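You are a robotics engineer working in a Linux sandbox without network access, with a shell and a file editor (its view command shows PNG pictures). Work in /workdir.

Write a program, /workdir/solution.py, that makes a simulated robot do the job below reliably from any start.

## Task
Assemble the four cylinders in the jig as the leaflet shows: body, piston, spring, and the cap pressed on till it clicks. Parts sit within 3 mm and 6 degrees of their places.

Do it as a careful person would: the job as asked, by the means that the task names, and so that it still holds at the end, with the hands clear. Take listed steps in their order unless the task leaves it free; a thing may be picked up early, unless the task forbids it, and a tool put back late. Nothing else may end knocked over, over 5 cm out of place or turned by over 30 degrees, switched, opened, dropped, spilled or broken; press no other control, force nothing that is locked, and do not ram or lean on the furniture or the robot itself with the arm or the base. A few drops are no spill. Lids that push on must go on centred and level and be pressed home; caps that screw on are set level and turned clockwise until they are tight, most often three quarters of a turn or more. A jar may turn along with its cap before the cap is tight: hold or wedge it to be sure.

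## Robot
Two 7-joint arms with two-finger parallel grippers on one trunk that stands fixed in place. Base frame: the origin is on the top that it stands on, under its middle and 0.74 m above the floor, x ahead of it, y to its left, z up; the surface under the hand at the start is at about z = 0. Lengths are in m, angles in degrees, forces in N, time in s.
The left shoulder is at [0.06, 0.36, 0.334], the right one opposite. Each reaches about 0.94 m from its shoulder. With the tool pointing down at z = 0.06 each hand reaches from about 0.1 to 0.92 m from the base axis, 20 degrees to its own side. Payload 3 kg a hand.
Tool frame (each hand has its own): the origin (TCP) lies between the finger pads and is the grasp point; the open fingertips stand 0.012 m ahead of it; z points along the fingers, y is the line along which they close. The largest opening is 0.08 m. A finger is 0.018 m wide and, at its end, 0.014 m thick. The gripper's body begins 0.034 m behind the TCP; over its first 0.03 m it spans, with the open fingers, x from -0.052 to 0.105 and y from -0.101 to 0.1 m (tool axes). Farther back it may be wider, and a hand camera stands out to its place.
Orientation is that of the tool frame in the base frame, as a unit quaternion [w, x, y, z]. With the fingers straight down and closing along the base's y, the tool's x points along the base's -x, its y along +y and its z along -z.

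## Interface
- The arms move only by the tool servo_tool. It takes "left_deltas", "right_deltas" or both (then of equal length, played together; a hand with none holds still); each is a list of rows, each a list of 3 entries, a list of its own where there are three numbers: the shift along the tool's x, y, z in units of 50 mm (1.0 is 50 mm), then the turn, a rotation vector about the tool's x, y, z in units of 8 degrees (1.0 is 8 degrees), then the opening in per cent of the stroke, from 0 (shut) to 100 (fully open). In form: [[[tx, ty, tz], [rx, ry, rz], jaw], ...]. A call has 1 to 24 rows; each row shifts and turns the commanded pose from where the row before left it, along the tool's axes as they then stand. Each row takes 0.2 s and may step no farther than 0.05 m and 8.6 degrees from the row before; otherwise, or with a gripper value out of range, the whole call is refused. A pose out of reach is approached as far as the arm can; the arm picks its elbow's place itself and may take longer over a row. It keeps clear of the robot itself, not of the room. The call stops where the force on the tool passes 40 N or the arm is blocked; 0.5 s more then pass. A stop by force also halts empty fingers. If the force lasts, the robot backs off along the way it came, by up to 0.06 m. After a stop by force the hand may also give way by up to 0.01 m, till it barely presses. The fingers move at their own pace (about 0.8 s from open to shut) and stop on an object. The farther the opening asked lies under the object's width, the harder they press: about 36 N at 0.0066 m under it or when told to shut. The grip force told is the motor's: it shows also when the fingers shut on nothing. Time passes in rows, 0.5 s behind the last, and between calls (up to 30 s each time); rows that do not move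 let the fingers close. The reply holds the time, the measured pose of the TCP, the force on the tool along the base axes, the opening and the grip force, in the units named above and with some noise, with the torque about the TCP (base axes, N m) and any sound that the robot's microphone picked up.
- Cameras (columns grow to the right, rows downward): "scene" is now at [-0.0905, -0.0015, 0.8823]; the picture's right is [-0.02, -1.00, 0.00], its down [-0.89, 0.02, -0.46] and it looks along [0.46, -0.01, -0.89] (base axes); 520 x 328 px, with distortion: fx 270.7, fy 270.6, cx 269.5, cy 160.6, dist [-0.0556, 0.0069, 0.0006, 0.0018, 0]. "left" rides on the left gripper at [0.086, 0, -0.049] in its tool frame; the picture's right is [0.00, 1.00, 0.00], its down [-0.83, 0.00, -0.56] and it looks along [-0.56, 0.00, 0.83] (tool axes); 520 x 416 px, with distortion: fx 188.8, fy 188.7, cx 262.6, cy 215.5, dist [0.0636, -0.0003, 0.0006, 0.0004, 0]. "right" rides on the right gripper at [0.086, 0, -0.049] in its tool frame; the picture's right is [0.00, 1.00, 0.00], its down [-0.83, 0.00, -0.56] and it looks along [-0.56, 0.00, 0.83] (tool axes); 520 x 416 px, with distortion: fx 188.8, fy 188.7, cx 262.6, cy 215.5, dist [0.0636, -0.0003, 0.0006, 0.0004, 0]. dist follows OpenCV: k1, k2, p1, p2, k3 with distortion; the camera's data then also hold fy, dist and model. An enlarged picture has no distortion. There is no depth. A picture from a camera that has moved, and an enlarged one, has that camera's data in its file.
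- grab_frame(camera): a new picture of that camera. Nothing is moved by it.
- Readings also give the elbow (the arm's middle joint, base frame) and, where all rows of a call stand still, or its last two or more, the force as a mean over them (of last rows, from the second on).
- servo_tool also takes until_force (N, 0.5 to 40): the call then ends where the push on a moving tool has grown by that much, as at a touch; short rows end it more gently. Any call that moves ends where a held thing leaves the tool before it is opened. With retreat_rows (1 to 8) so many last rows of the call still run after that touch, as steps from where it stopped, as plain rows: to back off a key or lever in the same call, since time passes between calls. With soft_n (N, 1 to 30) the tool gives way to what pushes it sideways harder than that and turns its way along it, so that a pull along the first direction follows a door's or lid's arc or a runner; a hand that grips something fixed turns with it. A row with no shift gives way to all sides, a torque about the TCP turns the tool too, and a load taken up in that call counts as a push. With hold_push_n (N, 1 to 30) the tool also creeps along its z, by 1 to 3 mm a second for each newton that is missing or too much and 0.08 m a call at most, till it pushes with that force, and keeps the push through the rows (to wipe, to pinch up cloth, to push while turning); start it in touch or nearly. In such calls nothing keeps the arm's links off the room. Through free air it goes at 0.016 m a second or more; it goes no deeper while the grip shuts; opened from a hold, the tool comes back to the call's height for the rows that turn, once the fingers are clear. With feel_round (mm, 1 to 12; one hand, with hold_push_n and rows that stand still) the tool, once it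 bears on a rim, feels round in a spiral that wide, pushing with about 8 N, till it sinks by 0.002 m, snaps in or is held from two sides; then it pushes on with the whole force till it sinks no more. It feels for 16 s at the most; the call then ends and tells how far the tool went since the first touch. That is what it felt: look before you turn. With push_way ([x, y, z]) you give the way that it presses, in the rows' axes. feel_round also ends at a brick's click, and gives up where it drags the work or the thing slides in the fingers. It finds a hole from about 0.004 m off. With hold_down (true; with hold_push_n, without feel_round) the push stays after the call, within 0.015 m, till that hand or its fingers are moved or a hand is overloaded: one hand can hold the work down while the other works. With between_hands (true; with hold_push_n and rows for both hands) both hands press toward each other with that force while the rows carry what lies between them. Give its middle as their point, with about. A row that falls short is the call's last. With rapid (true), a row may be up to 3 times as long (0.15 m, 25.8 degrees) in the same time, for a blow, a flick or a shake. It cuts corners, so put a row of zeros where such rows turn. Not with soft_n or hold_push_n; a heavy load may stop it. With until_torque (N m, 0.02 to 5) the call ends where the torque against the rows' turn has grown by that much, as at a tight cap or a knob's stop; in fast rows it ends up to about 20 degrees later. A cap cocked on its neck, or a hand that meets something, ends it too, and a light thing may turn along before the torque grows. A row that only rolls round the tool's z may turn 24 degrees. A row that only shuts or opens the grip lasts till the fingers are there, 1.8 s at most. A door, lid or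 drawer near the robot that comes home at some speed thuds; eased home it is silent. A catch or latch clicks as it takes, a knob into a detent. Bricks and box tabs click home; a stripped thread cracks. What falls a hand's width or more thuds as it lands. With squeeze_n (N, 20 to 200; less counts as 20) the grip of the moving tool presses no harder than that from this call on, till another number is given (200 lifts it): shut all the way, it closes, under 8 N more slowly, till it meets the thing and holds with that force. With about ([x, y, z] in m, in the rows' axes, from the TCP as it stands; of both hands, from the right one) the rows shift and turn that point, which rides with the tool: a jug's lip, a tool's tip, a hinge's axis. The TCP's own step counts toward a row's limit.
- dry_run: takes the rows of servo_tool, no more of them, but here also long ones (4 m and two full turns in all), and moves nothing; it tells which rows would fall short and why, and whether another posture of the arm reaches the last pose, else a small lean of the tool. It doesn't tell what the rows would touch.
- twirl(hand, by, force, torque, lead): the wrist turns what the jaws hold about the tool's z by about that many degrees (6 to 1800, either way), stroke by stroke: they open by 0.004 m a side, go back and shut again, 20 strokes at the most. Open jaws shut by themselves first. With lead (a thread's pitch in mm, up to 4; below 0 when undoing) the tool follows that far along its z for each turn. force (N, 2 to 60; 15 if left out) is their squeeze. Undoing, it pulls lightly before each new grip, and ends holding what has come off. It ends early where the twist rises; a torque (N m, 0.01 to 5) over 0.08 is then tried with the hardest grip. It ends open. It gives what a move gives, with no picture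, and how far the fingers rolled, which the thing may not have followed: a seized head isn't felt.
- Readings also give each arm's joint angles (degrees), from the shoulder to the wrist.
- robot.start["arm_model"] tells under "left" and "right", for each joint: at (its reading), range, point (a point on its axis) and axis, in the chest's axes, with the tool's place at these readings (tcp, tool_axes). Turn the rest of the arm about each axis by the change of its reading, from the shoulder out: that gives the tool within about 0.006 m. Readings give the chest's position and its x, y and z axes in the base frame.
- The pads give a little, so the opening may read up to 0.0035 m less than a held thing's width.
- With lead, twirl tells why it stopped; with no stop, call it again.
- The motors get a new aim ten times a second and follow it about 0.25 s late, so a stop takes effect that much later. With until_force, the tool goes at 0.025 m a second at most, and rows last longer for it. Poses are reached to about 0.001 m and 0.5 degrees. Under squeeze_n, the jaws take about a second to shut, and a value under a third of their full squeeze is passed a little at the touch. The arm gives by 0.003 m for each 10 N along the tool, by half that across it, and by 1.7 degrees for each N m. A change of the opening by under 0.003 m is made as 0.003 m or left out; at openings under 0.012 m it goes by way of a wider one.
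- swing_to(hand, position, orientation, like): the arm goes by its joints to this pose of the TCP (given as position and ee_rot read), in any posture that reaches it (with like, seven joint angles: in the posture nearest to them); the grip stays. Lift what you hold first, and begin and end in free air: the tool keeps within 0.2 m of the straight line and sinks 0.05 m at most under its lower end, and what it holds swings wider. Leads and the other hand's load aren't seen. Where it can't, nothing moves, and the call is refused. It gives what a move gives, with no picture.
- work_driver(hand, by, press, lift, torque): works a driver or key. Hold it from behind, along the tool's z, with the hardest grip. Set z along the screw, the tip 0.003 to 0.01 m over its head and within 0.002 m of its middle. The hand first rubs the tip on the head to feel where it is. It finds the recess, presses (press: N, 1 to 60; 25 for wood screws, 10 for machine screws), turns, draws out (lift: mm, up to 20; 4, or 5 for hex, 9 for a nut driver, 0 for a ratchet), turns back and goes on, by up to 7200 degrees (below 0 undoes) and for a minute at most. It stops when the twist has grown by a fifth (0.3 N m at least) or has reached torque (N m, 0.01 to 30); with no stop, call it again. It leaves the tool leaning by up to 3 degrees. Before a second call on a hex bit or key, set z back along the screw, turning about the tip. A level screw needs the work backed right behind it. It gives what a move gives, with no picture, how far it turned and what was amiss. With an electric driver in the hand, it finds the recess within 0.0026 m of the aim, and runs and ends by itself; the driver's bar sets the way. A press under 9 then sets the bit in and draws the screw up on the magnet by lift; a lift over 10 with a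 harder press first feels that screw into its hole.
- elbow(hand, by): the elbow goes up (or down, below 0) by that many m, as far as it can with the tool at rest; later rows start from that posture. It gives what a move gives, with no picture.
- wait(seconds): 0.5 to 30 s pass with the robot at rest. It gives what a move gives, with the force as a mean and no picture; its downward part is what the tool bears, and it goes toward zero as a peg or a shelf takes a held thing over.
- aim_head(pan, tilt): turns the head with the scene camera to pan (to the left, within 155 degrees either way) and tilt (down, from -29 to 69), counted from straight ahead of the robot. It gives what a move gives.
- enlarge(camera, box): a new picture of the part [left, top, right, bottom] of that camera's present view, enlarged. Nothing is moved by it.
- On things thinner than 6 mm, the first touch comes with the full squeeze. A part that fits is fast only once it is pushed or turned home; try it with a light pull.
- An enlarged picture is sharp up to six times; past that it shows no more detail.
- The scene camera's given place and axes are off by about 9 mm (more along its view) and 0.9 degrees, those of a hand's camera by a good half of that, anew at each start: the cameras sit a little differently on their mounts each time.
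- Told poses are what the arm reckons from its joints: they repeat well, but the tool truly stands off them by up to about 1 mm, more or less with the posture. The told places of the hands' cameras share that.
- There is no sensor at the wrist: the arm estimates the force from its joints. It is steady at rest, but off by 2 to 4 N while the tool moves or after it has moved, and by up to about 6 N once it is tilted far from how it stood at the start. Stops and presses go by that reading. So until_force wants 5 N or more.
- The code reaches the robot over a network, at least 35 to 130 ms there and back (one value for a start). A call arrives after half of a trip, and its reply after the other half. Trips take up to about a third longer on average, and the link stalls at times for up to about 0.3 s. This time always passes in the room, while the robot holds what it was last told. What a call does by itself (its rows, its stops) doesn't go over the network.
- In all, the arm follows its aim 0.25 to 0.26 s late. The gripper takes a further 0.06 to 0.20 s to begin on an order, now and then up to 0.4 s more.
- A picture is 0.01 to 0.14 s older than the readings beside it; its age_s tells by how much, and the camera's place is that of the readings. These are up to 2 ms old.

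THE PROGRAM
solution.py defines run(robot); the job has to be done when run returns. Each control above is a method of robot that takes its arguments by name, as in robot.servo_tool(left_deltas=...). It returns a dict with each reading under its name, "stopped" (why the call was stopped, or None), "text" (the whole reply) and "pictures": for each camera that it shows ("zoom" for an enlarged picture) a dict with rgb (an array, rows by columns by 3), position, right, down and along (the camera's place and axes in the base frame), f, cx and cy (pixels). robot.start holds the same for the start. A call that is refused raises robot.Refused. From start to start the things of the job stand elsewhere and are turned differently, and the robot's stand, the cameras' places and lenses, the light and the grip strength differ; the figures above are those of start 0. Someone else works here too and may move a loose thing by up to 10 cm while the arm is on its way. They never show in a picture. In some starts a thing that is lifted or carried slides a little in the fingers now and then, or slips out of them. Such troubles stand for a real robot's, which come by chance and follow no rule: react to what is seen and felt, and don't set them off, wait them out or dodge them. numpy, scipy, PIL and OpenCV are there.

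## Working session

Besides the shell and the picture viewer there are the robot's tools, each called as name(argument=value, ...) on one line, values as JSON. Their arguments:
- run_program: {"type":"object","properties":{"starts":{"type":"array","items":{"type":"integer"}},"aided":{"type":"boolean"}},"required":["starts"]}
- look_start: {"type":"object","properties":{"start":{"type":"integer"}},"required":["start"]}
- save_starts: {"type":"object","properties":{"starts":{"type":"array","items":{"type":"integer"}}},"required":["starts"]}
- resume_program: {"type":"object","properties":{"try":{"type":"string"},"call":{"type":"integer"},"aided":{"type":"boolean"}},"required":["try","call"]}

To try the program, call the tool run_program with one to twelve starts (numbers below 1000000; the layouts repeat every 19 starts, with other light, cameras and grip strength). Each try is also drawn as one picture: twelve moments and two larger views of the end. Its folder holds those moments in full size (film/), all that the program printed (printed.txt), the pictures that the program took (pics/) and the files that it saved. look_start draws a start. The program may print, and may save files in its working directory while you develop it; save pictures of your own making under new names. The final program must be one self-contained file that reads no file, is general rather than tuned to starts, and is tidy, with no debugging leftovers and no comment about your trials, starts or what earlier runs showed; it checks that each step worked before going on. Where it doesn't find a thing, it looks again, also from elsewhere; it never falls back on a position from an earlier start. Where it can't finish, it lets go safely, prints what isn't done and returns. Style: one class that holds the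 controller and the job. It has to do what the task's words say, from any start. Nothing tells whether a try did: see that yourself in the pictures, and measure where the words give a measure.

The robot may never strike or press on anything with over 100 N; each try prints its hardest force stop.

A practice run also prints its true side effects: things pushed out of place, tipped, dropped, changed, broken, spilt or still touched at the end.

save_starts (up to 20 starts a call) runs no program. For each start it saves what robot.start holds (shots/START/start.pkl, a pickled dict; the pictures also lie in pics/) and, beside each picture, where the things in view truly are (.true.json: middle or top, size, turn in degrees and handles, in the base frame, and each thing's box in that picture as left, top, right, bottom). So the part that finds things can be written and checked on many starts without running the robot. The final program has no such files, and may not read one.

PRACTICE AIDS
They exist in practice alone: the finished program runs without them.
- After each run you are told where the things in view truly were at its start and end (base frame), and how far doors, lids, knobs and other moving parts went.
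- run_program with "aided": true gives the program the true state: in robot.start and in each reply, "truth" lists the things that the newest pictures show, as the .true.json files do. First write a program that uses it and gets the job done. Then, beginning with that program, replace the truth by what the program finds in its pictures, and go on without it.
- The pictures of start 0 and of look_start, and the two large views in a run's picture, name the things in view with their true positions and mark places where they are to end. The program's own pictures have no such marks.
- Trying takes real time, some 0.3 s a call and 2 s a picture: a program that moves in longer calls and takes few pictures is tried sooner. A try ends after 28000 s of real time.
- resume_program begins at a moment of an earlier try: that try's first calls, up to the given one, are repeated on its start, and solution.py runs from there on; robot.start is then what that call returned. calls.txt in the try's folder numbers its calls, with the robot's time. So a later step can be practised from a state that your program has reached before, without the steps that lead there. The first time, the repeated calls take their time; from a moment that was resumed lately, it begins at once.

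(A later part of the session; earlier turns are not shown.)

```bash
cd /workdir && ls && wc -l src/*.py && cat build.sh && cat src/00_head.py src/10_geom.py
```

```text
__pycache__
ba.py
build.sh
cache
cache.py
cam.py
core.py
dev
dl.py
kin.py
kinsim.py
mont.py
pics
rl.py
runs
seat.py
shots
solution.py
src
src_old3
src_old4
start0
t1.py
t10.py
t11.py
t12.py
t13.py
t14.py
t15.py
t16.py
t17.py
t18.py
t19.py
t2.py
t20.py
t21.py
t22.py
t23.py
t24.py
t25.py
t26.py
t27.py
t28.py
t29.py
t3.py
t30.py
t31.py
t32.py
t33.py
t34.py
t35.py
t36.py
t37.py
t38.py
t39.py
t4.py
t40.py
t41.py
t42.py
t43.py
t44.py
t45.py
t46.py
t47.py
t48.py
t49.py
t5.py
t50.py
t51.py
t52.py
t53.py
t54.py
t55.py
t6.py
t7.py
t8.py
t9.py
tr.sh
v
xlib.py
   98 src/00_head.py
  193 src/10_geom.py
   93 src/12_map.py
  174 src/14_shapes.py
   33 src/15_fit.py
  173 src/16_find.py
   48 src/17_grasp.py
  177 src/20_motion.py
  139 src/30_travel.py
   58 src/40_calib.py
   97 src/50_search.py
  235 src/60_handle.py
   57 src/70_job.py
 1575 total
#!/bin/bash
cd /workdir; cat src/*.py > core.py
if [ -n "$1" ]; then cat core.py dev/log.py dev/$1.py > solution.py; else cp core.py solution.py; fi
python3 -m py_compile solution.py
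"""Assembles four pneumatic cylinders in their jig: bodies, pistons, springs, caps."""
import functools
import heapq
import itertools
import re
from types import SimpleNamespace

import cv2
import numpy as np
from scipy import ndimage
from scipy.optimize import least_squares, minimize
from scipy.spatial.transform import Rotation

HANDS = ("left", "right")
UP = np.array([0.0, 0.0, 1.0])
STROKE = 0.08
CAMERA_ON_TOOL = np.array([0.086, 0.0, -0.049])
CAMERA_AXES = Rotation.from_euler("YZ", [-34.21, 90], degrees=True).as_matrix()

# Directions in colour space; the cameras draw brightness more sharply than hue.
YELLOW = np.array([0.0, 1.0, -1.0])
GREY = np.array([0.3, 0.59, 0.11], np.float32)
EDGE_COLOURS = np.array([GREY, [0.15, -0.15, 0], [-0.075, -0.075, 0.15]]).T

# The jig, in the frame of its label strip: x toward the seats, y along their row.
STRIP_HEIGHT = 0.014
SEAT_PITCH = 0.068
SEAT_BEHIND_STRIP = 0.0365
STRIP_SIZE = (0.016, 0.250)
LABEL_SIZE = (0.011, 0.032)
PLATE_MIDDLE, PLATE_SIZE, PLATE_HEIGHT = (0.032, 0, 0), (0.083, 0.281), 0.019

# Sections of the round things as (radius, height) in mm, counterclockwise.
BODY_OUTSIDE = [(0, 0), (20, 0.3), (20, 24.4), (19.4, 25), (15.7, 25), (14.85, 24.2)]
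ROD = [(4, 4.6), (4, 36), (2.75, 39), (0, 39)]
SECTIONS = {
    "narrow body": BODY_OUTSIDE + [(14.85, 22), (12.7, 22), (11.85, 20.5), (11.85, 3), (0, 3)],
    "wide body": BODY_OUTSIDE + [(14.85, 3), (0, 3)],
    "small piston": [(0, 0), (11.5, 0.3), (11.5, 4.6)] + ROD,
    "large piston": [(0, 0), (14.5, 0.3), (14.5, 4.6)] + ROD,
    "spring": [(5.5, 0), (7, 0), (7, 14), (5.5, 14)],
    "coil": [(5.4, 0), (7, 0)],
    "cap": [(4.5, 0), (14.6, 0), (14.6, 2), (20, 2), (20, 11.4), (19.3, 12), (4.5, 12)],
    "seat": [(25.5, 0), (25.5, 5), (22.8, 5), (20.7, 3), (20.7, 0)]}

# The parts: section, colour, a spot on the face that shows it (radius, height), the height of the grip,
# the width there, and the tilts at which it can lie.
PARTS = {
    "black body": ("narrow body", "black", (0.0175, 0.025), 0.022, 0.040, (90, 180)),
    "red body": ("wide body", "red", (0.0175, 0.025), 0.022, 0.040, (90, 180)),
    "silver body": ("wide body", "silver", (0.0175, 0.025), 0.022, 0.040, (90, 180)),
    "cap": ("cap", "blue", (0.012, 0.012), 0.0105, 0.040, (180,)),
    "silver piston": ("small piston", "silver", (0.008, 0.0046), 0.032, 0.008, (103,)),
    "black piston": ("large piston", "black", (0.010, 0.0046), 0.032, 0.008, (108,)),
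    "spring": ("spring", "silver", (0.0062, 0.0135), 0.007, 0.014, (90,))}
COIL_PITCH, COIL_SLANT = 0.00235, 4

# The score from which on a sighting counts: in a search, and at a close look.
SEARCH_SCORE, CLOSE_SCORE = 0.45, 0.32

# Body, piston, spring and cap: the height of the part's foot where it can first touch, and where it is let go.
STEPS = [(0.019, 0.014), (0.039, 0.017), (0.056, 0.040), (0.056, 0.037)]
SPRING_AT_REST = 0.0216

# The tilts at which the hand can work just over the bench.
TILT_RANGE = (-22, 46)

# Room (degrees) that each joint should keep from the ends of its range.
JOINT_ROOM = np.radians([20, 15, 20, 20, 18, 15, 25])
JOINT_LEAST_ROOM = np.radians([8, 8, 8, 3, 6, 6, 8])
PARKED = np.radians([0, -22, 0, 108, 0, 94, 0])

# The strain of a posture up to which a part is fitted, and what it counts to set a part down for a new grasp instead.
MOST_STRAIN, REGRASP_COST = 3.0, 6.0

# The fingers' opening beyond a part's width, their opening for pressing a cap, and the lean at which a part still goes in.
JAW_ROOM, PRESS_OPENING, MOST_LEAN = 0.013, 0.014, 10

# The last stretch of the way to a grasp, which runs along the fingers.
APPROACH = 0.018

# Tries for each step, and the shift and height of the stands for each new search of the whole station.
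TRIES_PER_STEP = 8
SEARCH_STANDS = [(0.04, 0.3), (-0.04, 0.27), (0.08, 0.33)]

# Views of the label strip for calibrating a hand camera: roll, tilt, distance and shift of the aim.
CALIBRATION_STANDS = [(0, 30, 0.2, (0, -0.08)), (0, 20, 0.17, (0, 0.09)), (-60, 0, 0.14, (0.04, 0.05)),
                      (0, -10, 0.11, (0.04, 0)), (60, 0, 0.14, (0.02, -0.04)), (120, 0, 0.14, (0, 0.04))]

# The map of heights: its corner, its cells' size and number.
MAP_CORNER, MAP_CELL, MAP_SHAPE = np.array([-0.4, -1.1]), 0.0025, (600, 880)
FOOT_RADIUS = 0.113
STATION_HALF_WIDTH, WALL_BEHIND_STRIP = 0.6, 0.485
TRAY_FLOOR, TRAY_RIM, CHUTE_FLOOR, TALLEST = 0.004, 0.011, 0.028, 0.27

# The hand as boxes (low and high corner) in the tool frame: body, side block, camera, wrist.
HAND_BOXES = [((-0.022, -0.102, -0.12), (0.022, 0.102, -0.034)), ((-0.053, -0.016, -0.085), (-0.02, 0.016, -0.043)),
              ((0.07, -0.013, -0.082), (0.106, 0.013, -0.047)), ((-0.045, -0.045, -0.22), (0.045, 0.045, -0.105))]


def unit(vector):
    return vector / np.maximum(np.linalg.norm(vector, axis=-1, keepdims=True), 1e-12)


def turned(rotvec):
    return cv2.Rodrigues(np.asarray(rotvec, float))[0]


def turn_between(first, second):
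    """The rotation vector, in the first's axes, that leads to the second orientation."""
    return Rotation.from_matrix(first.T @ second).as_rotvec()


def wrapped(angle):
    return (angle + np.pi) % (2 * np.pi) - np.pi


def heading(degrees):
    return np.array([np.cos(np.radians(degrees)), np.sin(np.radians(degrees)), 0.0])


def azimuth(vector):
    return np.degrees(np.arctan2(vector[1], vector[0]))


def tool_axes(yaw, tilt=0.0):
    """Fingers down with the camera looking toward yaw; a tilt above 0 raises the camera's side."""
    return turned(UP * np.radians(yaw)) @ np.diag([-1.0, 1.0, -1.0]) @ turned([0, np.radians(tilt), 0])


def make_view(picture, mount=np.zeros(6)):
    """A picture with its camera model; mount is the camera's true place in its told frame."""
    u, _, vt = np.linalg.svd(np.array([picture["right"], picture["down"], picture["along"]], float).T)
    view = SimpleNamespace(
        rgb=np.asarray(picture["rgb"], np.float32), told_axes=u @ vt,
        told_place=np.array(picture["position"], float),
        focal=np.array([picture["f"], picture.get("fy", picture["f"])], float),
        centre=np.array([picture["cx"], picture["cy"]], float),
        dist=np.array(picture.get("dist", np.zeros(5)), float), fields={}, screens=[])
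    view.smooth = cv2.GaussianBlur(view.rgb, (0, 0), 0.7)
    return remount(view, mount)


def remount(view, mount):
    view.axes = view.told_axes @ turned(mount[3:])
    view.place = view.told_place + view.told_axes @ mount[:3]
    return view


def project(view, points):
    local = (np.asarray(points) - view.place) @ view.axes
    depth = np.maximum(local[..., 2], 1e-4)
    x, y = np.clip(local[..., 0] / depth, -2.2, 2.2), np.clip(local[..., 1] / depth, -2.2, 2.2)
    k1, k2, p1, p2, k3 = view.dist
    r2 = x * x + y * y
    gain = 1 + r2 * (k1 + r2 * (k2 + r2 * k3))
    lens = [x * gain + 2 * p1 * x * y + p2 * (r2 + 2 * x * x), y * gain + p1 * (r2 + 2 * y * y) + 2 * p2 * x * y]
    return np.stack(lens, -1) * view.focal + view.centre


def in_picture(view, pixels, border=2):
    height, width = view.rgb.shape[:2]
    return np.all((pixels >= border) & (pixels <= np.array([width, height]) - 1 - border), -1)


def sample(image, pixels):
    pixels = pixels.astype(np.float32)
    return cv2.remap(image, pixels[..., 0], pixels[..., 1], cv2.INTER_LINEAR, borderMode=cv2.BORDER_REPLICATE)


def level_grid(low, high, z, step):
    x, y = np.meshgrid(np.arange(low[0], high[0], step), np.arange(low[1], high[1], step), indexing="ij")
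    return np.stack([x, y, np.full_like(x, z)], -1)


def seek_edges(view, points, tangents, reach, colour=None):
    """The strongest step across each model edge, in any colour or toward the given one: pixel, normal, strength."""
    pixels = project(view, points)
    along = unit(project(view, points + 1e-4 * tangents) - pixels)
    normals = np.stack([-along[:, 1], along[:, 0]], 1)
    offsets = np.arange(-reach - 1.5, reach + 1.6, 0.5)
    profile = sample(view.smooth, pixels[:, None] + offsets[None, :, None] * normals[:, None])
    step = profile[:, 2:] - profile[:, :-2]
    step = np.linalg.norm(step @ EDGE_COLOURS, axis=2) if colour is None else np.maximum(step @ colour, 0)
    before, here, after, offsets = step[:, :-2], step[:, 1:-1], step[:, 2:], offsets[2:-2]
    peaks = np.where((here >= before) & (here > after), here, 0)
    best = np.argmax(peaks * np.exp(-0.5 * (offsets / reach) ** 2), 1)
    a, b, c, strength = (values[np.arange(len(points)), best] for values in (before, here, after, peaks))
    shift = offsets[best] + 0.25 * np.clip((a - c) / np.minimum(a - 2 * b + c, -1e-6), -1, 1)
    return pixels + shift[:, None] * normals, normals, strength * in_picture(view, pixels, 4)


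def edge_misses(view, points, found):
    pixels, normals, strength = found
    return np.sum((project(view, points) - pixels) * normals, 1)[strength > 0]


def label_middles():
    return np.array([[0.0, (1.5 - k) * SEAT_PITCH, 0.0] for k in range(4)])


def strip_edges():
    """Points and tangents along the outlines of the strip and its labels, with yellow on the same side of all."""
    points, tangents = [], []
    for middle, size, count, way in [(np.zeros(3), STRIP_SIZE, 30, -1)] + [(m, LABEL_SIZE, 10, 1) for m in label_middles()]:
        for side in (-1, 1):
            points += [middle + [side * size[0] / 2, t * size[1], 0] for t in np.linspace(-0.4, 0.4, count)]
            points += [middle + [t * size[0], side * size[1] / 2, 0] for t in np.linspace(-0.3, 0.3, 8)]
            tangents += [[0.0, side * way, 0.0]] * count + [[-side * way, 0.0, 0.0]] * 8
    return np.array(points), np.array(tangents)


def on_jig(jig, points):
    """Jig-frame points in the base frame; jig is the strip's x, y, z and turn."""
    return np.asarray(points) @ turned(UP * jig[3]).T + jig[:3]


def match_strip(view, low, high, turns, step):
    """The best pose of the yellow strip between two corners of the bench, and its score."""
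    grid = level_grid(np.array(low) - 0.14, np.array(high) + 0.14, STRIP_HEIGHT, step)
    pixels = project(view, grid)
    red, green, blue = np.moveaxis(sample(view.smooth, pixels) + 8, -1, 0)
    yellow = (np.clip((np.minimum(red, 1.3 * green) - blue) / red, 0, 1) * in_picture(view, pixels)).astype(np.float32)
    half = int(0.14 / step)
    around = np.stack(np.meshgrid(*[np.arange(-half, half + 1) * step] * 2, indexing="ij"), -1)
    best = (-1.0, None)
    for turn in turns:
        across, along = np.moveaxis(around @ turned(UP * turn)[:2, :2], -1, 0)
        strip = (abs(across) < STRIP_SIZE[0] / 2) & (abs(along) < STRIP_SIZE[1] / 2)
        labels = (abs(across) < LABEL_SIZE[0] / 2) & (abs(along % SEAT_PITCH - SEAT_PITCH / 2) < LABEL_SIZE[1] / 2)
        plain = strip & ~labels
        rest = (abs(across) < STRIP_SIZE[0]) & (abs(along) < STRIP_SIZE[1] / 2 + 0.008) & ~plain
        scores = cv2.matchTemplate(yellow, np.float32(plain / plain.sum() - rest / rest.sum()), cv2.TM_CCORR)
        row, column = np.unravel_index(np.argmax(scores), scores.shape)
        if scores[row, column] > best[0]:
            best = (scores[row, column], np.append(grid[row + half, column + half], turn))
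    return best


def between(start, end, step, turn_step):
    """Evenly spaced poses after start, up to end, at most step (m) and turn_step (degrees) apart."""
    shift, turn = end[0] - start[0], turn_between(start[1], end[1])
    count = int(np.ceil(max(np.linalg.norm(shift) / step, np.degrees(np.linalg.norm(turn)) / turn_step, 1)))
    return [(start[0] + shift * k / count, start[1] @ turned(turn * k / count)) for k in range(1, count + 1)]


def box_skin(low, high, step):
    """Points on the faces of a box."""
    counts = np.ceil((np.array(high) - low) / step).astype(int) + 1
    cells = np.indices(counts).reshape(3, -1).T
    cells = cells[((cells == 0) | (cells == counts - 1)).any(1)]
    return low + cells / (counts - 1) * (np.array(high) - low)


def finger_skin(opening):
    """Points on both fingers in the tool frame."""
    half = opening / 2
    finger = np.vstack([box_skin((-0.009, half, -0.008), (0.009, half + 0.014, 0.012), 0.004),
                        box_skin((-0.011, half + 0.006, -0.034), (0.011, half + 0.024, -0.016), 0.006)])
    return np.vstack([finger, finger * [1, -1, 1]])


def map_cells(points):
    cells = np.clip(np.rint((points[..., :2] - MAP_CORNER) / MAP_CELL).astype(int), 0, np.array(MAP_SHAPE) - 1)
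    return cells[..., 0], cells[..., 1]


def map_places():
    return np.dstack([MAP_CORNER + np.moveaxis(np.indices(MAP_SHAPE), 0, -1) * MAP_CELL, np.zeros(MAP_SHAPE)])


def with_slopes(heights):
    """Heights with a steep skirt around them, so that room beside a thing counts as room above it."""
    rings = heights.astype(np.float32)
    sloped = rings.copy()
    for k in range(1, 7):
        shape = cv2.MORPH_CROSS if k % 2 else cv2.MORPH_RECT
        rings = cv2.dilate(rings, cv2.getStructuringElement(shape, (3, 3)))
        sloped = np.maximum(sloped, np.minimum(rings - 2 * k * MAP_CELL, rings * (1 - (k / 7) ** 2)))
    return sloped


def box_around(view, points):
    """The part of a picture that shows these points, no smaller than is sharp when enlarged."""
    size = np.array(view.rgb.shape[1::-1])
    pixels = project(view, points).reshape(-1, 2)
    low, high = np.clip(pixels.min(0), 0, size), np.clip(pixels.max(0), 0, size)
    span = np.maximum(high - low, 0.6 * (high - low).max())
    span = np.minimum(np.maximum(span, size / 6), size)
    low = np.clip((low + high - span) / 2, 0, size - span)
    return np.r_[low, low + span]
```

```bash
cd /workdir && cat src/60_handle.py src/70_job.py
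```

```text
    # ---------------------------------------------------------------- handling

    def crowding(self, place, axes, fingers):
        """A cost for how far the fingers reach into what stands about, and for how near the hand comes to it."""
        points = place + fingers @ axes.T
        into = np.clip(self.heights[map_cells(points)] - points[:, 2], 0, 0.02)
        return 500 * into.max() + 3000 * into.mean() + 400 * max(0.006 - self.tool_room(place, axes, self.hand_skin), 0)

    def plan(self, options, opening, approach=0.0, most_strain=np.inf):
        """The best of some poses (cost, hand, place, axes) low over the bench, as (hand, place, axes, joints), or None."""
        fingers = finger_skin(opening)
        options = [(cost + self.crowding(place, axes, fingers) + 0.6 * self.is_parked(hand), hand, place, axes)
                   for cost, hand, place, axes in options]
        for hand, place, axes, joints in itertools.islice(self.easiest(options), 200):
            if self.strain(hand, joints) < most_strain and self.arm_room(hand, joints) > 0:
                hover = self.hover_over(hand, place - approach * axes[:, 2], axes, joints)
                if hover and self.route(hand, PARKED, hover[2]):
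                    return hand, place, axes, joints
        return None

    def hover_over(self, hand, place, axes, joints):
        """The lowest clear pose over this one from which there is a way up, as (place, axes, joints), or None."""
        for rise in (0.02, 0.035, 0.05, 0.07, 0.1, 0.14):
            path = self.follow(hand, joints, [(place + UP * rise, axes)])
            if path and self.is_clear(hand, path[-1:], 0.01) and self.lane(hand, path[-1], 0.15, 0):
                return place + UP * rise, axes, path[-1]
        return None

    def come_over(self, hand, place, axes, joints):
        hover = self.hover_over(hand, place, axes, joints)
        return hover is not None and self.travel(hand, *hover)

    def lower(self, hand, place, axes, stretch):
        """Goes down to a pose, feeling its way over the last stretch; returns by how much it stayed above."""
        if self.pose(hand)[0][2] < (place + stretch)[2] or self.glide(hand, place + stretch, axes, step=0.005, until_force=10):
            self.glide(hand, place, axes, step=0.00125, until_force=6)
        return self.pose(hand)[0][2] - place[2]

    def rise(self, hand, by):
        self.glide(hand, self.pose(hand)[0] + UP * by, step=0.012)

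    def holds(self, hand):
        held = self.held[hand]
        return held is not None and -0.004 < self.state[f"{hand}_opening"] - held.width < 0.002 + 0.005 * (held.name == "spring")

    def let_go(self, hand):
        self.set_jaw(hand, self.state[f"{hand}_opening"] + 0.012)
        self.held[hand] = None

    def seat_cost(self, hand, seat, tilt):
        """How awkward it is for a hand to work over a seat at this tilt; at worst it sets the part down again."""
        options = [(0, hand, self.seats[seat].place + UP * 0.04, tool_axes(yaw, tilt)) for yaw in range(0, 360, 30)]
        choice = self.plan(options, PRESS_OPENING, most_strain=MOST_STRAIN - 0.5)
        return REGRASP_COST if choice is None else self.strain(hand, choice[3])

    def plan_grasp(self, thing, seat, hands):
        """The grasp that suits both the part's place and its seat, or None; one like those that failed comes last."""
        options = []
        for (cost, place, axes, held), hand in itertools.product(grasps(thing), hands):
            cost += self.seat_cost(hand, seat, round(righting_tilt(held))) if lean_left(held) < MOST_LEAN else REGRASP_COST
            cost += sum(1 + 2 * (np.trace(axes.T @ failed[2]) > 2.5) for failed in self.failed_grasps
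                        if failed[0] == hand and np.linalg.norm(failed[1] - place) < 0.02)
            options.append((cost, hand, place, axes))
        return self.plan(options, thing.width + JAW_ROOM, APPROACH)

    def pick(self, thing, seat):
        """Tries to take a part up, after a close look at it; returns the hand that tried."""
        self.parts, self.last_seen = [other for other in self.parts if other is not thing], thing.place
        self.update_map()
        choice = self.plan_grasp(thing, seat, HANDS)
        if choice is None:
            self.doubted.append(thing)
            return min(HANDS, key=self.is_parked)
        hand, _, axes, joints = choice
        self.update_map([thing])
        self.take_turn(hand)
        self.set_jaw(hand, thing.width + JAW_ROOM)
        seen = self.measure(hand, [thing], 0.018, azimuth(-axes[:, 0]), joints)
        self.update_map()
        exact = seen and self.plan_grasp(seen[0], seat, [hand])
        if exact:
            self.grip(seen[0], *exact)
        else:
            self.doubted.append(thing)
        if not self.holds(hand):
            self.failed_grasps.append(exact or choice)
            self.update_map([thing])
        return hand

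    def grip(self, thing, hand, place, axes, joints):
        """Shuts the fingers on a part, if they get down beside it, and lifts it."""
        approach = -APPROACH * axes[:, 2]
        if not self.come_over(hand, place + approach, axes, joints):
            return
        short = self.lower(hand, place, axes, approach)
        if self.state["stopped"]:
            self.rise(hand, 0.001)
        if short < 0.007:
            held = self.held[hand] = as_held(thing, *self.pose(hand))
            held.place[1] -= (held.place + held.axis * held.grip)[1]
            self.set_jaw(hand, 0, squeeze_n=30)
            if not self.holds(hand):
                self.let_go(hand)
        raised = self.pose(hand)[0] + UP * 0.014
        self.servo(hand, self.rows(hand, [(raised, axes), (raised - 0.025 * axes[:, 2], axes)], 0.01))

    def bare_spots(self, hand):
        """Spots of bare bench around the jig, with room about them and in good reach of both arms: (cost, spot), best first."""
        room = ndimage.distance_transform_edt(self.heights < 0.001)[::8, ::8].ravel() * MAP_CELL
        spots = map_places()[::8, ::8].reshape(-1, 3)
        costs = 5 * np.linalg.norm(spots - self.pose(hand)[0], axis=1) - 80 * np.minimum(room, 0.05) + 20 * (room < 0.025)
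        costs += 9 * ((spots[:, 0] < 0.15) | (spots[:, 0] > self.jig[hand][0] + 0.26))
        costs += sum(15 * np.maximum(abs(np.linalg.norm(self.outward(arm, spots), axis=1) - 0.56) - 0.18, 0) for arm in HANDS)
        return [(costs[k] - costs.min(), spots[k]) for k in np.argsort(costs)[:120:2]]

    def put_down(self, hand):
        """Sets the held part on bare bench, as nearly upright as can be, and lists it there."""
        held, tilt = self.held[hand], righting_tilt(self.held[hand])
        height = max(setting_height(held) - 0.001, lowest_tcp(tilt))
        for _ in range(3):
            choice = self.plan([(cost, hand, spot + UP * height, tool_axes(yaw, tilt)) for cost, spot in self.bare_spots(hand)
                                for yaw in range(0, 360, 30)], held.width + JAW_ROOM)
            if choice and self.come_over(*choice):
                break
        else:
            raise RuntimeError(f"there is no room to set a {held.name} down")
        self.lower(*choice[:3], UP * 0.012)
        if self.holds(hand):
            thing = carried(held, *self.pose(hand))
            self.parts.append(resting(thing.name, middle_of(thing) * [1, 1, 0], 90 * (not stands(thing)), azimuth(thing.axis)))
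        self.let_go(hand)
        self.rise(hand, 0.04)
        self.update_map()

    # ---------------------------------------------------------------- fitting

    def rigid_stack(self, seat):
        """What shows a clean outline on a seat."""
        return self.stacks[seat][3:] or self.stacks[seat][:2] or [self.seats[seat]]

    def locate_seat(self, hand, seat, axes, joints):
        """Measures a seat with what stands on it, as this hand reckons; tells whether it was seen."""
        for turn in (0, 90):
            seen = self.measure(hand, self.rigid_stack(seat), 0.006, azimuth(-axes[:, 0]) + turn, joints)
            if seen is not None:
                for thing in [self.seats[seat]] + self.stacks[seat]:
                    thing.place[:2] = seen[0].place[:2]
                return True
        return False

    def line_up(self, hand, seat):
        """Looks how the held part now sits in the fingers; returns where over the seat its foot has to go.

        Across the fingers the part and the seat are taken from one picture, so that the camera's errors cancel.
        """
        place, axes = self.pose(hand)
        thing, below, across = carried(self.held[hand], place, axes), self.rigid_stack(seat), axes[:, 1]
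        corners = 0.027 * box_skin(-np.ones(3), np.ones(3), 2)
        view = self.enlarge(hand, np.vstack([middle_of(thing) + corners, below[0].place + corners]))
        fitted = fit_held(view, thing, place, across)
        view.screens = [fitted or thing]
        seen = refine([view], below, np.c_[[across, np.cross(across, UP)], np.zeros((2, 3))])
        if fitted is None or scorer([view], seen, 0.0004)()[0] < 0.35:
            return self.seats[seat].place
        self.held[hand] = in_tool(fitted, place, axes)
        return self.seats[seat].place + across * (across @ (seen[0].place - below[0].place))

    def upright_over(self, hand, spot, height, axes):
        """The tool pose, nearest to these axes, that holds its part upright with the foot at a height over a spot."""
        held = self.held[hand]
        axes = turned(np.cross(axes @ held.axis, UP)) @ axes
        return np.append(spot[:2], height) - axes @ held.place, axes

    def insert(self, hand, seat):
        """Lowers the held part into its place on a seat; tells whether it went in."""
        held, (entry, home) = self.held[hand], STEPS[len(self.stacks[seat])]
        poses = [self.upright_over(hand, self.seats[seat].place, home + 0.002, tool_axes(yaw, righting_tilt(held)))
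                 for yaw in range(0, 360, 15)]
        choice = self.plan([(0, hand, *pose) for pose in poses], held.width + JAW_ROOM, most_strain=MOST_STRAIN)
        if choice is None:
            return False
        axes, joints = choice[2:]
        if not self.locate_seat(hand, seat, axes, joints) or not self.holds(hand):
            return False
        if not self.come_over(hand, *self.upright_over(hand, self.seats[seat].place, entry - 0.015, axes), joints):
            return False
        depth, enough = home - 0.002 * (held.name != "spring"), (entry - home) / 2 + 0.0015
        for offset in [np.zeros(3), *0.0015 * spokes(UP, np.cross(axes[:, 1], UP), 6)[[0, 3, 1, 4, 2, 5]]]:
            if not self.holds(hand):
                return False
            place, axes = self.upright_over(hand, self.line_up(hand, seat) + offset, depth, axes)
            self.glide(hand, np.append(place[:2], self.pose(hand)[0][2]), axes)
            if self.lower(hand, place, axes, UP * (entry - home + 0.006)) > enough and "body" in held.name and self.holds(hand):
                self.stay(hand, hold_push_n=10, feel_round=4, push_way=(-UP @ axes).tolist())
            if self.pose(hand)[0][2] - place[2] < enough:
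                return self.holds(hand)
            self.rise(hand, 0.008)
        self.rise(hand, 0.03)
        return False

    def leave_on(self, hand, seat):
        """Lets an inserted part go, and counts it as fitted once it is seen in its place."""
        stack, name = self.stacks[seat], self.held[hand].name
        height = SPRING_AT_REST if name == "spring" else STEPS[len(stack)][1]
        thing = make_thing(name, np.append(self.seats[seat].place[:2], height))
        self.last_seen = thing.place
        self.let_go(hand)
        self.rise(hand, 0.04)
        self.update_map([thing])
        (place, axes), region = self.pose(hand), middle_of(thing) + 0.033 * box_skin(-np.ones(3), np.ones(3), 2)
        for turn in (0, 60, -60):
            there = not turn or self.go_to_best([(0, hand, place, turned(UP * np.radians(turn)) @ axes)])
            if there and is_seen_in_place(self.enlarge(hand, region), thing, stack[:2]):
                stack.append(thing)
                return

    def press(self, seat):
        """Presses a cap on with the fingertips on both sides of the rod, gently at first, till it clicks."""
        cap, above = self.stacks[seat][-1], UP * (self.stacks[seat][-1].height + 0.025)
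        choice = self.plan([(0, hand, cap.place + above, tool_axes(yaw)) for hand in HANDS for yaw in range(0, 360, 15)], PRESS_OPENING)
        if choice is None:
            return
        hand, _, axes, joints = choice
        self.take_turn(hand)
        self.set_jaw(hand, PRESS_OPENING)
        if not self.locate_seat(hand, seat, axes, joints) or not self.come_over(hand, cap.place + above, axes, joints):
            return
        if self.lower(hand, cap.place + above - UP * 0.016, axes, UP * 0.007) < 0.008:
            for _ in range(10):
                if self.state[f"{hand}_ft_force"][2] > (20 if seat in self.clicked else 31):
                    break
                self.glide(hand, self.pose(hand)[0] - UP * 0.0015)
            self.pressed |= self.clicked & {seat}
        self.rise(hand, 0.04)

    # ---------------------------------------------------------------- the job

    def add_part(self, seat):
        """One try at fetching the next part for a seat and fitting it."""
        name = self.wanted[seat][len(self.stacks[seat])]
        if self.search_stands and not any(thing.name == name for thing in self.parts):
            self.search_all()
        choices = [thing for thing in self.parts if thing.name == name]
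        if not choices:
            return
        missing = self.missing(name)
        hand = self.pick(min(choices, key=lambda thing: gap(thing, self.seats[seat]) + (not stands(thing))), seat)
        if self.holds(hand) and lean_left(self.held[hand]) < MOST_LEAN and self.insert(hand, seat):
            self.leave_on(hand, seat)
        elif self.holds(hand):
            self.put_down(hand)
        if self.missing(name) > missing:
            self.held[hand] = None
            self.search_near(hand, name, self.last_seen)

    def assemble(self):
        """All bodies, then all pistons, all springs and all caps, each cap pressed home at once."""
        for step, seat in itertools.product(range(4), range(4)):
            for _ in range(TRIES_PER_STEP):
                if len(self.stacks[seat]) == step:
                    self.add_part(seat)
                if len(self.stacks[seat]) == 4 and seat not in self.pressed:
                    self.press(seat)

    def finish(self):
        """Sets down what is still held, raises both arms and tells what is not done."""
        for hand in HANDS:
            try:
                if self.holds(hand):
                    self.put_down(hand)
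                self.park(hand)
            except (RuntimeError, self.robot.Refused) as trouble:
                print(f"While clearing away: {trouble}.")
        if not self.stacks:
            print("Not done: no cylinder is assembled.")
        for seat, stack in enumerate(self.stacks):
            if seat not in self.pressed:
                lacking = ", ".join(self.wanted[seat][len(stack):]) or "its cap's click"
                print(f"Not done: cylinder {seat + 1} from the left lacks {lacking}.")

    def work(self):
        try:
            self.survey()
            self.assemble()
        except (RuntimeError, self.robot.Refused) as trouble:
            print(f"Stopped: {trouble}.")
        self.finish()


def run(robot):
    Assembler(robot).work()
```

```bash
cd /workdir && cat src/12_map.py src/14_shapes.py src/15_fit.py
```

```text
def hue(rgb):
    red, green, blue = np.moveaxis(np.log(rgb + 6), -1, 0)
    return np.stack([blue - red, green - (red + blue) / 2], -1)


def beside_hand(view, pixels):
    """Which pixels of a hand camera's whole picture the open hand leaves free."""
    column, row = np.moveaxis((pixels - view.centre) / view.focal, -1, 0)
    return in_picture(view, pixels) & ((row < 0.25) | ((abs(column) < 0.33) & (row < 0.84)))


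def bench_hue(views, jig):
    """The hue of the bare bench, taken in front of the jig."""
    grid = on_jig(jig, level_grid((-0.1, -0.12), (-0.03, 0.12), -jig[2], 0.01))
    hues = [sample(hue(view.smooth), project(view, grid))[beside_hand(view, project(view, grid))] for view in views]
    return np.median(np.vstack(hues), 0)


def bare_cells(view, usual):
    """The map's cells that a view shows as bare bench, and those that it covers at all."""
    hues = hue(cv2.GaussianBlur(view.rgb, (0, 0), 1.0))
    for _ in range(3):
        alike = hues[np.linalg.norm(hues - usual, axis=2) < 0.07]
        usual = alike.mean(0) if len(alike) else usual
    bare = np.linalg.norm((hues - usual) / [0.1, 0.06], axis=2) < 1
    bare &= (view.smooth.max(2) < 250) & (view.smooth.min(2) > 25)
    bare = cv2.morphologyEx(np.float32(bare), cv2.MORPH_OPEN, np.ones((3, 3)))
    pixels = project(view, map_places())
    return (sample(bare, pixels) > 0.5) & in_picture(view, pixels), beside_hand(view, pixels)


def edge_heights(views, cells, covered, edge, outward):
    """How high things stand along their outlines, by how much of the bench they hide from each view."""
    steps = np.arange(1, 80) * MAP_CELL
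    heights = np.zeros((len(views), len(edge)))
    for height, view, (bare, shown) in zip(heights, views, cells):
        away = (edge - view.place) * [1, 1, 0]
        distance = np.linalg.norm(away, axis=1)
        line = map_cells(edge[:, None] + unit(away)[:, None] * steps[:, None])
        first = np.argmax(bare[line], 1)
        hidden = np.arange(len(steps)) <= first[:, None]
        telling = (abs(distance / view.place[2] - 1) < 0.6) & (np.sum(unit(away)[:, :2] * outward, 1) > 0.5)
        telling &= (shown[line] | ~hidden).all(1) & ((covered[line] & hidden).sum(1) < 3)
        height[:] = telling * view.place[2] * first * MAP_CELL / (distance + steps[first])
    return np.sort(heights, 0)[-2]


def survey_heights(views, hues):
    """The heights of what stands on the bench: flat things as trays, tall ones roofed by a plane, wide ones as boards."""
    cells = [bare_cells(view, usual) for view, usual in zip(views, hues)]
    patches = ndimage.label(np.sum([bare for bare, _ in cells], 0) >= 3)[0]
    covered = (patches == 0) | (np.bincount(patches.ravel())[patches] < 400)
    covered = cv2.morphologyEx(np.uint8(covered), cv2.MORPH_OPEN, cv2.getStructuringElement(cv2.MORPH_ELLIPSE, (11, 11))) > 0
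    depth = ndimage.distance_transform_edt(covered) * MAP_CELL
    heights = np.where(depth > 0.0075, TRAY_FLOOR, TRAY_RIM) * covered
    outline = covered & (depth < 1.5 * MAP_CELL)
    outward = -unit(np.stack(np.gradient(ndimage.gaussian_filter(covered * 1.0, 3)), -1)[outline])
    places, rims = map_places() + UP, np.zeros(MAP_SHAPE)
    rims[outline] = edge_heights(views, cells, covered, map_places()[outline], outward)
    cores, count = ndimage.label(depth > 0.027)
    distance, nearest = ndimage.distance_transform_edt(cores == 0, return_indices=True)
    things = cores[tuple(nearest)] * (covered & (distance * MAP_CELL < 0.04))
    ahead = places[..., 0] - np.maximum.accumulate(np.where(covered, -1, places[..., 0]))
    for thing in (things == k for k in range(1, count + 1)):
        tall = thing & (rims > 0.045)
        if depth[thing].max() > 0.11:
            heights[thing] = np.minimum(0.01 + 2.7 * ahead[thing], TALLEST)
        elif tall.sum() >= 20:
            roof = least_squares(lambda plane: places[tall] @ plane - rims[tall], np.zeros(3), loss="cauchy", f_scale=0.005).x
            heights[thing] = np.clip(1.12 * places[thing] @ roof, 0.04, TALLEST)
    return heights


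def guessed_heights(jig):
    """Heights to keep over before the bench has been surveyed: low things, and taller ones toward the back."""
    behind = map_places()[..., 0] - jig[0] - 0.14
    return np.clip(0.065 + 0.55 * behind, 0.065, TALLEST - 0.01)


def over_plate(jig, points, margin=0.0):
    local = (points - jig[:3]) @ turned(UP * jig[3]) - PLATE_MIDDLE
    return np.all(abs(local[..., :2]) < np.array(PLATE_SIZE) / 2 + margin, -1)


def fenced(heights, jig):
    """Heights with the jig in them and with the station's sides, its back and the head's post as walls."""
    x, y, _ = np.moveaxis(map_places(), -1, 0)
    heights = np.where((x < 0.05) | (np.hypot(x - 0.06, abs(y) - 0.36) < FOOT_RADIUS + 0.01), 0, heights)
    heights = np.maximum(heights, over_plate(jig, map_places()) * PLATE_HEIGHT)
    walls = (abs(y - jig[1]) > STATION_HALF_WIDTH) & (abs(y) > 0.525) | (x > jig[0] + WALL_BEHIND_STRIP) | (np.hypot(x + 0.04, y) < 0.07)
    return np.float32(np.where(walls, 2.0, heights))


@functools.cache
def shape_of(section):
    """A round thing's corners in m, and a raster (0.1 mm) of its inside by radius and height."""
    corners = np.array(SECTIONS[section], float)
    inside = cv2.fillPoly(np.zeros((600, 300), np.uint8), [np.int32(np.rint(corners * 10) + [0, 10])], 1)
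    return corners / 1000, cv2.erode(inside, np.ones((5, 5))) > 0


def is_inside(thing, points):
    height = (points - thing.place) @ thing.axis
    radius = np.linalg.norm(points - thing.place - height[..., None] * thing.axis, axis=-1)
    return shape_of(thing.section)[1][np.clip(height * 1e4 + 10, 0, 599).astype(int), np.clip(radius * 1e4, 0, 299).astype(int)]


def is_hidden(things, points, eye):
    rays = points[:, None] + unit(eye - points)[:, None] * np.geomspace(0.0005, 0.06, 48)[:, None]
    return np.any([np.zeros(len(points), bool)] + [is_inside(thing, rays).any(1) for thing in things], 0)


def make_thing(name, place, axis=UP):
    """A part, or a seat, by the middle of its foot and its axis."""
    section, colour, face, grip, width, tilts = PARTS.get(name, (name,) + (None,) * 5)
    return SimpleNamespace(name=name, section=section, colour=colour, face=face, grip=grip, width=width, tilts=tilts,
                           height=round(shape_of(section)[0][:, 1].max(), 3), place=np.array(place, float), axis=unit(axis))


def middle_of(thing):
    return thing.place + thing.axis * thing.height / 2


def stands(thing):
    return thing.axis[2] > 0.7


def lowest(thing):
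    radius, height = shape_of(thing.section)[0].T
    return thing.place[2] + np.min(height * thing.axis[2] - radius * np.hypot(*thing.axis[:2]))


def resting(name, spot, tilt=0, yaw=0):
    """A part that stands or lies with its middle over a spot."""
    thing = make_thing(name, np.zeros(3), UP * np.cos(np.radians(tilt)) + heading(yaw) * np.sin(np.radians(tilt)))
    thing.place = spot - middle_of(thing) * [1, 1, 0] - UP * lowest(thing)
    return thing


def spokes(axis, toward, count):
    """Evenly spread directions across an axis, the first as near to the given one as can be."""
    first = unit(np.cross(np.cross(axis, toward + [1e-5, 2e-5, 0]), axis))
    angles = np.arange(count)[:, None] * 2 * np.pi / count
    return np.cos(angles) * first + np.sin(angles) * np.cross(axis, first)


def skin_of(thing):
    """Points all over a thing."""
    corners, around = shape_of(thing.section)[0], spokes(thing.axis, UP, 72)
    section = np.vstack([np.linspace(a, b, 2 + int(np.linalg.norm(b - a) / 0.002)) for a, b in zip(corners, np.roll(corners, -1, 0))])
    return np.vstack([thing.place + height * thing.axis + radius * around for radius, height in section])


def outline(things, eye, step=0.002):
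    """Points and tangents on the edges and sides of things, as far as they can be seen from the eye."""
    points, tangents = [], []
    for thing in things:
        corners, toward = shape_of(thing.section)[0], eye - middle_of(thing)
        for (radius, height), (next_radius, next_height) in zip(corners, np.roll(corners, -1, 0)):
            ring = spokes(thing.axis, toward, 4 * int(np.ceil(1.5 * radius / step)))
            points.append(thing.place + height * thing.axis + radius * ring)
            tangents.append(np.cross(thing.axis, ring))
            front, side = spokes(thing.axis, toward, 4)[:2]
            if radius == next_radius and next_height > height + 0.003 and toward @ front > radius:
                heights = np.arange(height + step / 2, next_height, step / 2)[:, None]
                cosine = radius / (toward @ front)
                for sine in np.sqrt(1 - cosine ** 2) * np.array([-1, 1]):
                    points.append(thing.place + heights * thing.axis + radius * (cosine * front + sine * side))
                    tangents.append(np.tile(thing.axis, (len(heights), 1)))
    points, tangents = np.vstack(points), np.vstack(tangents)
    seen = ~is_hidden(things, points, eye)
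    return points[seen], tangents[seen]


def slopes(image, blur):
    down, right = np.gradient(cv2.GaussianBlur(image, (0, 0), blur), axis=(0, 1))
    return down, right


def edge_field(rgb, blur):
    """A picture's sharp steps: the doubled angle of their normal, as a vector that nears length 1 with contrast."""
    levels = np.log(rgb + 15) @ EDGE_COLOURS.astype(np.float32)
    down, right = slopes(levels, blur)
    steep, broad = (np.sqrt(np.sum(np.square(pair), (0, 3))) for pair in ((down, right), slopes(levels, 3 * blur + 1)))
    contrast = np.maximum(steep - broad, 0)[..., None] * (3.5 * blur + 1)
    return unit(np.stack([np.sum(right ** 2 - down ** 2, 2), np.sum(2 * right * down, 2)], -1)) * contrast / (contrast + 0.08)


def field_of(view, thing, spread):
    """A view's edges, widened by so many m at a thing's distance."""
    scale = view.focal[0] / max((middle_of(thing) - view.place) @ view.axes[:, 2], 0.03)
    blur, spread = round(max(0.0001 * scale, 0.6), 1), round(max(spread * scale, 0.3), 1)
    if blur not in view.fields:
        view.fields[blur] = np.float32(edge_field(view.rgb, blur))
    if (blur, spread) not in view.fields:
        field = cv2.GaussianBlur(view.fields[blur], (0, 0), spread) * np.hypot(1, spread / np.hypot(blur, 0.5))
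        view.fields[blur, spread] = np.float32(field / np.maximum(np.linalg.norm(field, axis=2, keepdims=True), 1))
    return view.fields[blur, spread]


def pattern_of(view, things):
    """The points of things' outline that a view shows, and weights that rate a field there from 0 to 1."""
    points, tangents = outline(things, view.place)
    pixels = project(view, points)
    used = in_picture(view, pixels) & ~is_hidden(view.screens, points, view.place)
    along, across = unit(project(view, points + 1e-4 * tangents) - pixels)[used].T
    return points[used], np.stack([across ** 2 - along ** 2, -2 * along * across], -1) / max(used.sum(), len(used) / 2, 1)


def match_map(view, things, reach, step):
    """How well each thing fits a view when shifted over a level square: the shifts, and a map of scores for each."""
    first = things[0]
    middle = first.place + first.axis * first.face[1] if first.face and stands(first) else middle_of(first)
    half, count = int(0.045 / step), int(reach / step)
    offsets = np.arange(-count - half, count + half + 1) * step
    shifts = np.stack(np.broadcast_arrays(offsets[None, :], offsets[:, None], 0), -1)
    pixels = project(view, middle + shifts)
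    field = sample(field_of(view, first, 0.6 * step), pixels) * in_picture(view, pixels)[..., None]
    maps = []
    for thing in things:
        points, weights = pattern_of(view, [thing])
        rays = points - view.place
        on_level = view.place + rays * (middle[2] - view.place[2]) / np.minimum(rays[:, 2:], -1e-3)
        cells = np.clip(np.rint((on_level - middle)[:, :2] / step).astype(int) + half, 0, 2 * half)
        pattern = np.zeros((2 * half + 1, 2 * half + 1, 2), np.float32)
        np.add.at(pattern, (cells[:, 1], cells[:, 0]), weights)
        maps.append(cv2.matchTemplate(field, pattern, cv2.TM_CCORR))
    return shifts[half:-half, half:-half], np.array(maps)


def scorer(views, things, spread):
    """A function of a shift and a turn of things that tells how well their outline then fits each view."""
    pivot = middle_of(things[0])
    patterns = [(view, field_of(view, things[0], spread), *pattern_of(view, things)) for view in views]

    def scores(shift=np.zeros(3), turn=np.zeros(3)):
        rotation = turned(turn).T
        return np.array([np.sum(sample(field, project(view, (points - pivot) @ rotation + pivot + shift)[None]) * weights)
                         if len(points) else 0.0 for view, field, points, weights in patterns])
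    return scores


def carried(thing, place, axes):
    """A thing known in the tool's frame, with the tool at this pose."""
    return make_thing(thing.name, place + axes @ thing.place, axes @ thing.axis)


def in_tool(thing, place, axes):
    return make_thing(thing.name, (thing.place - place) @ axes, thing.axis @ axes)


def moved(things, shift, turn=np.zeros(3)):
    pivot, rotation = middle_of(things[0]), turned(turn)
    return [make_thing(thing.name, pivot + shift + rotation @ (thing.place - pivot), rotation @ thing.axis) for thing in things]


def refine(views, things, ways, blurs=(0.001, 0.0004, 0.00015)):
    """Things moved as one to where they fit the views best; ways are the shifts and turns (six numbers) open to them."""
    for blur in blurs:
        scores = scorer(views, things, blur)
        start = np.vstack([np.zeros(len(ways)), np.eye(len(ways))]) * blur
        best = minimize(lambda x: -scores(*np.split(x @ ways, 2)).sum(), start[0], method="Nelder-Mead",
                        options=dict(initial_simplex=start, xatol=blur / 10, fatol=1.0, maxfev=60 * len(ways))).x
        things = moved(things, *np.split(best @ ways, 2))
    return things


def fit_mount(views, rough):
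    """A camera's true mount and the jig's pose that explain the label strip's edges in all views."""
    points, tangents = strip_edges()
    on_label = (abs(points[:, 0]) < 0.007) & (abs(points[:, 1]) < 0.12)

    def seek(view, jig, reach, colour, used):
        pixels, normals, strength = seek_edges(view, on_jig(jig, points), tangents @ turned(UP * jig[3]).T, reach, colour)
        return pixels, normals, strength * used * (strength > 0.25 * np.percentile(strength, 80))

    seen = []
    for view in views:
        remount(view, np.zeros(6))
        turns = rough[3] + np.radians(np.arange(-6, 7, 2))
        score, jig = match_strip(view, rough[:2] - 0.05, rough[:2] + 0.05, turns, 0.0015)
        if score > 0.1:
            for reach in (10, 5, 2):
                found = seek(view, jig, reach, YELLOW, True)
                jig = least_squares(lambda pose: edge_misses(view, on_jig(pose, points), found), jig,
                                    loss="soft_l1", x_scale=0.001).x
            seen.append((view, seek(view, jig, 1.5, None, on_label)))
    if len(seen) < 4:
        raise RuntimeError("the jig's label strip was not seen often enough")

    def misses(values):
        edges = on_jig(np.insert(values[6:], 2, STRIP_HEIGHT), points)
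        return np.concatenate([edge_misses(remount(view, values[:6]), edges, found) for view, found in seen])

    values = least_squares(misses, np.r_[np.zeros(6), rough[[0, 1, 3]]], loss="soft_l1", f_scale=0.5, x_scale=0.001).x
    if np.percentile(abs(misses(values)), 80) > 1.0:
        raise RuntimeError("the views of the label strip do not agree")
    return values[:6], np.insert(values[6:], 2, STRIP_HEIGHT)
```

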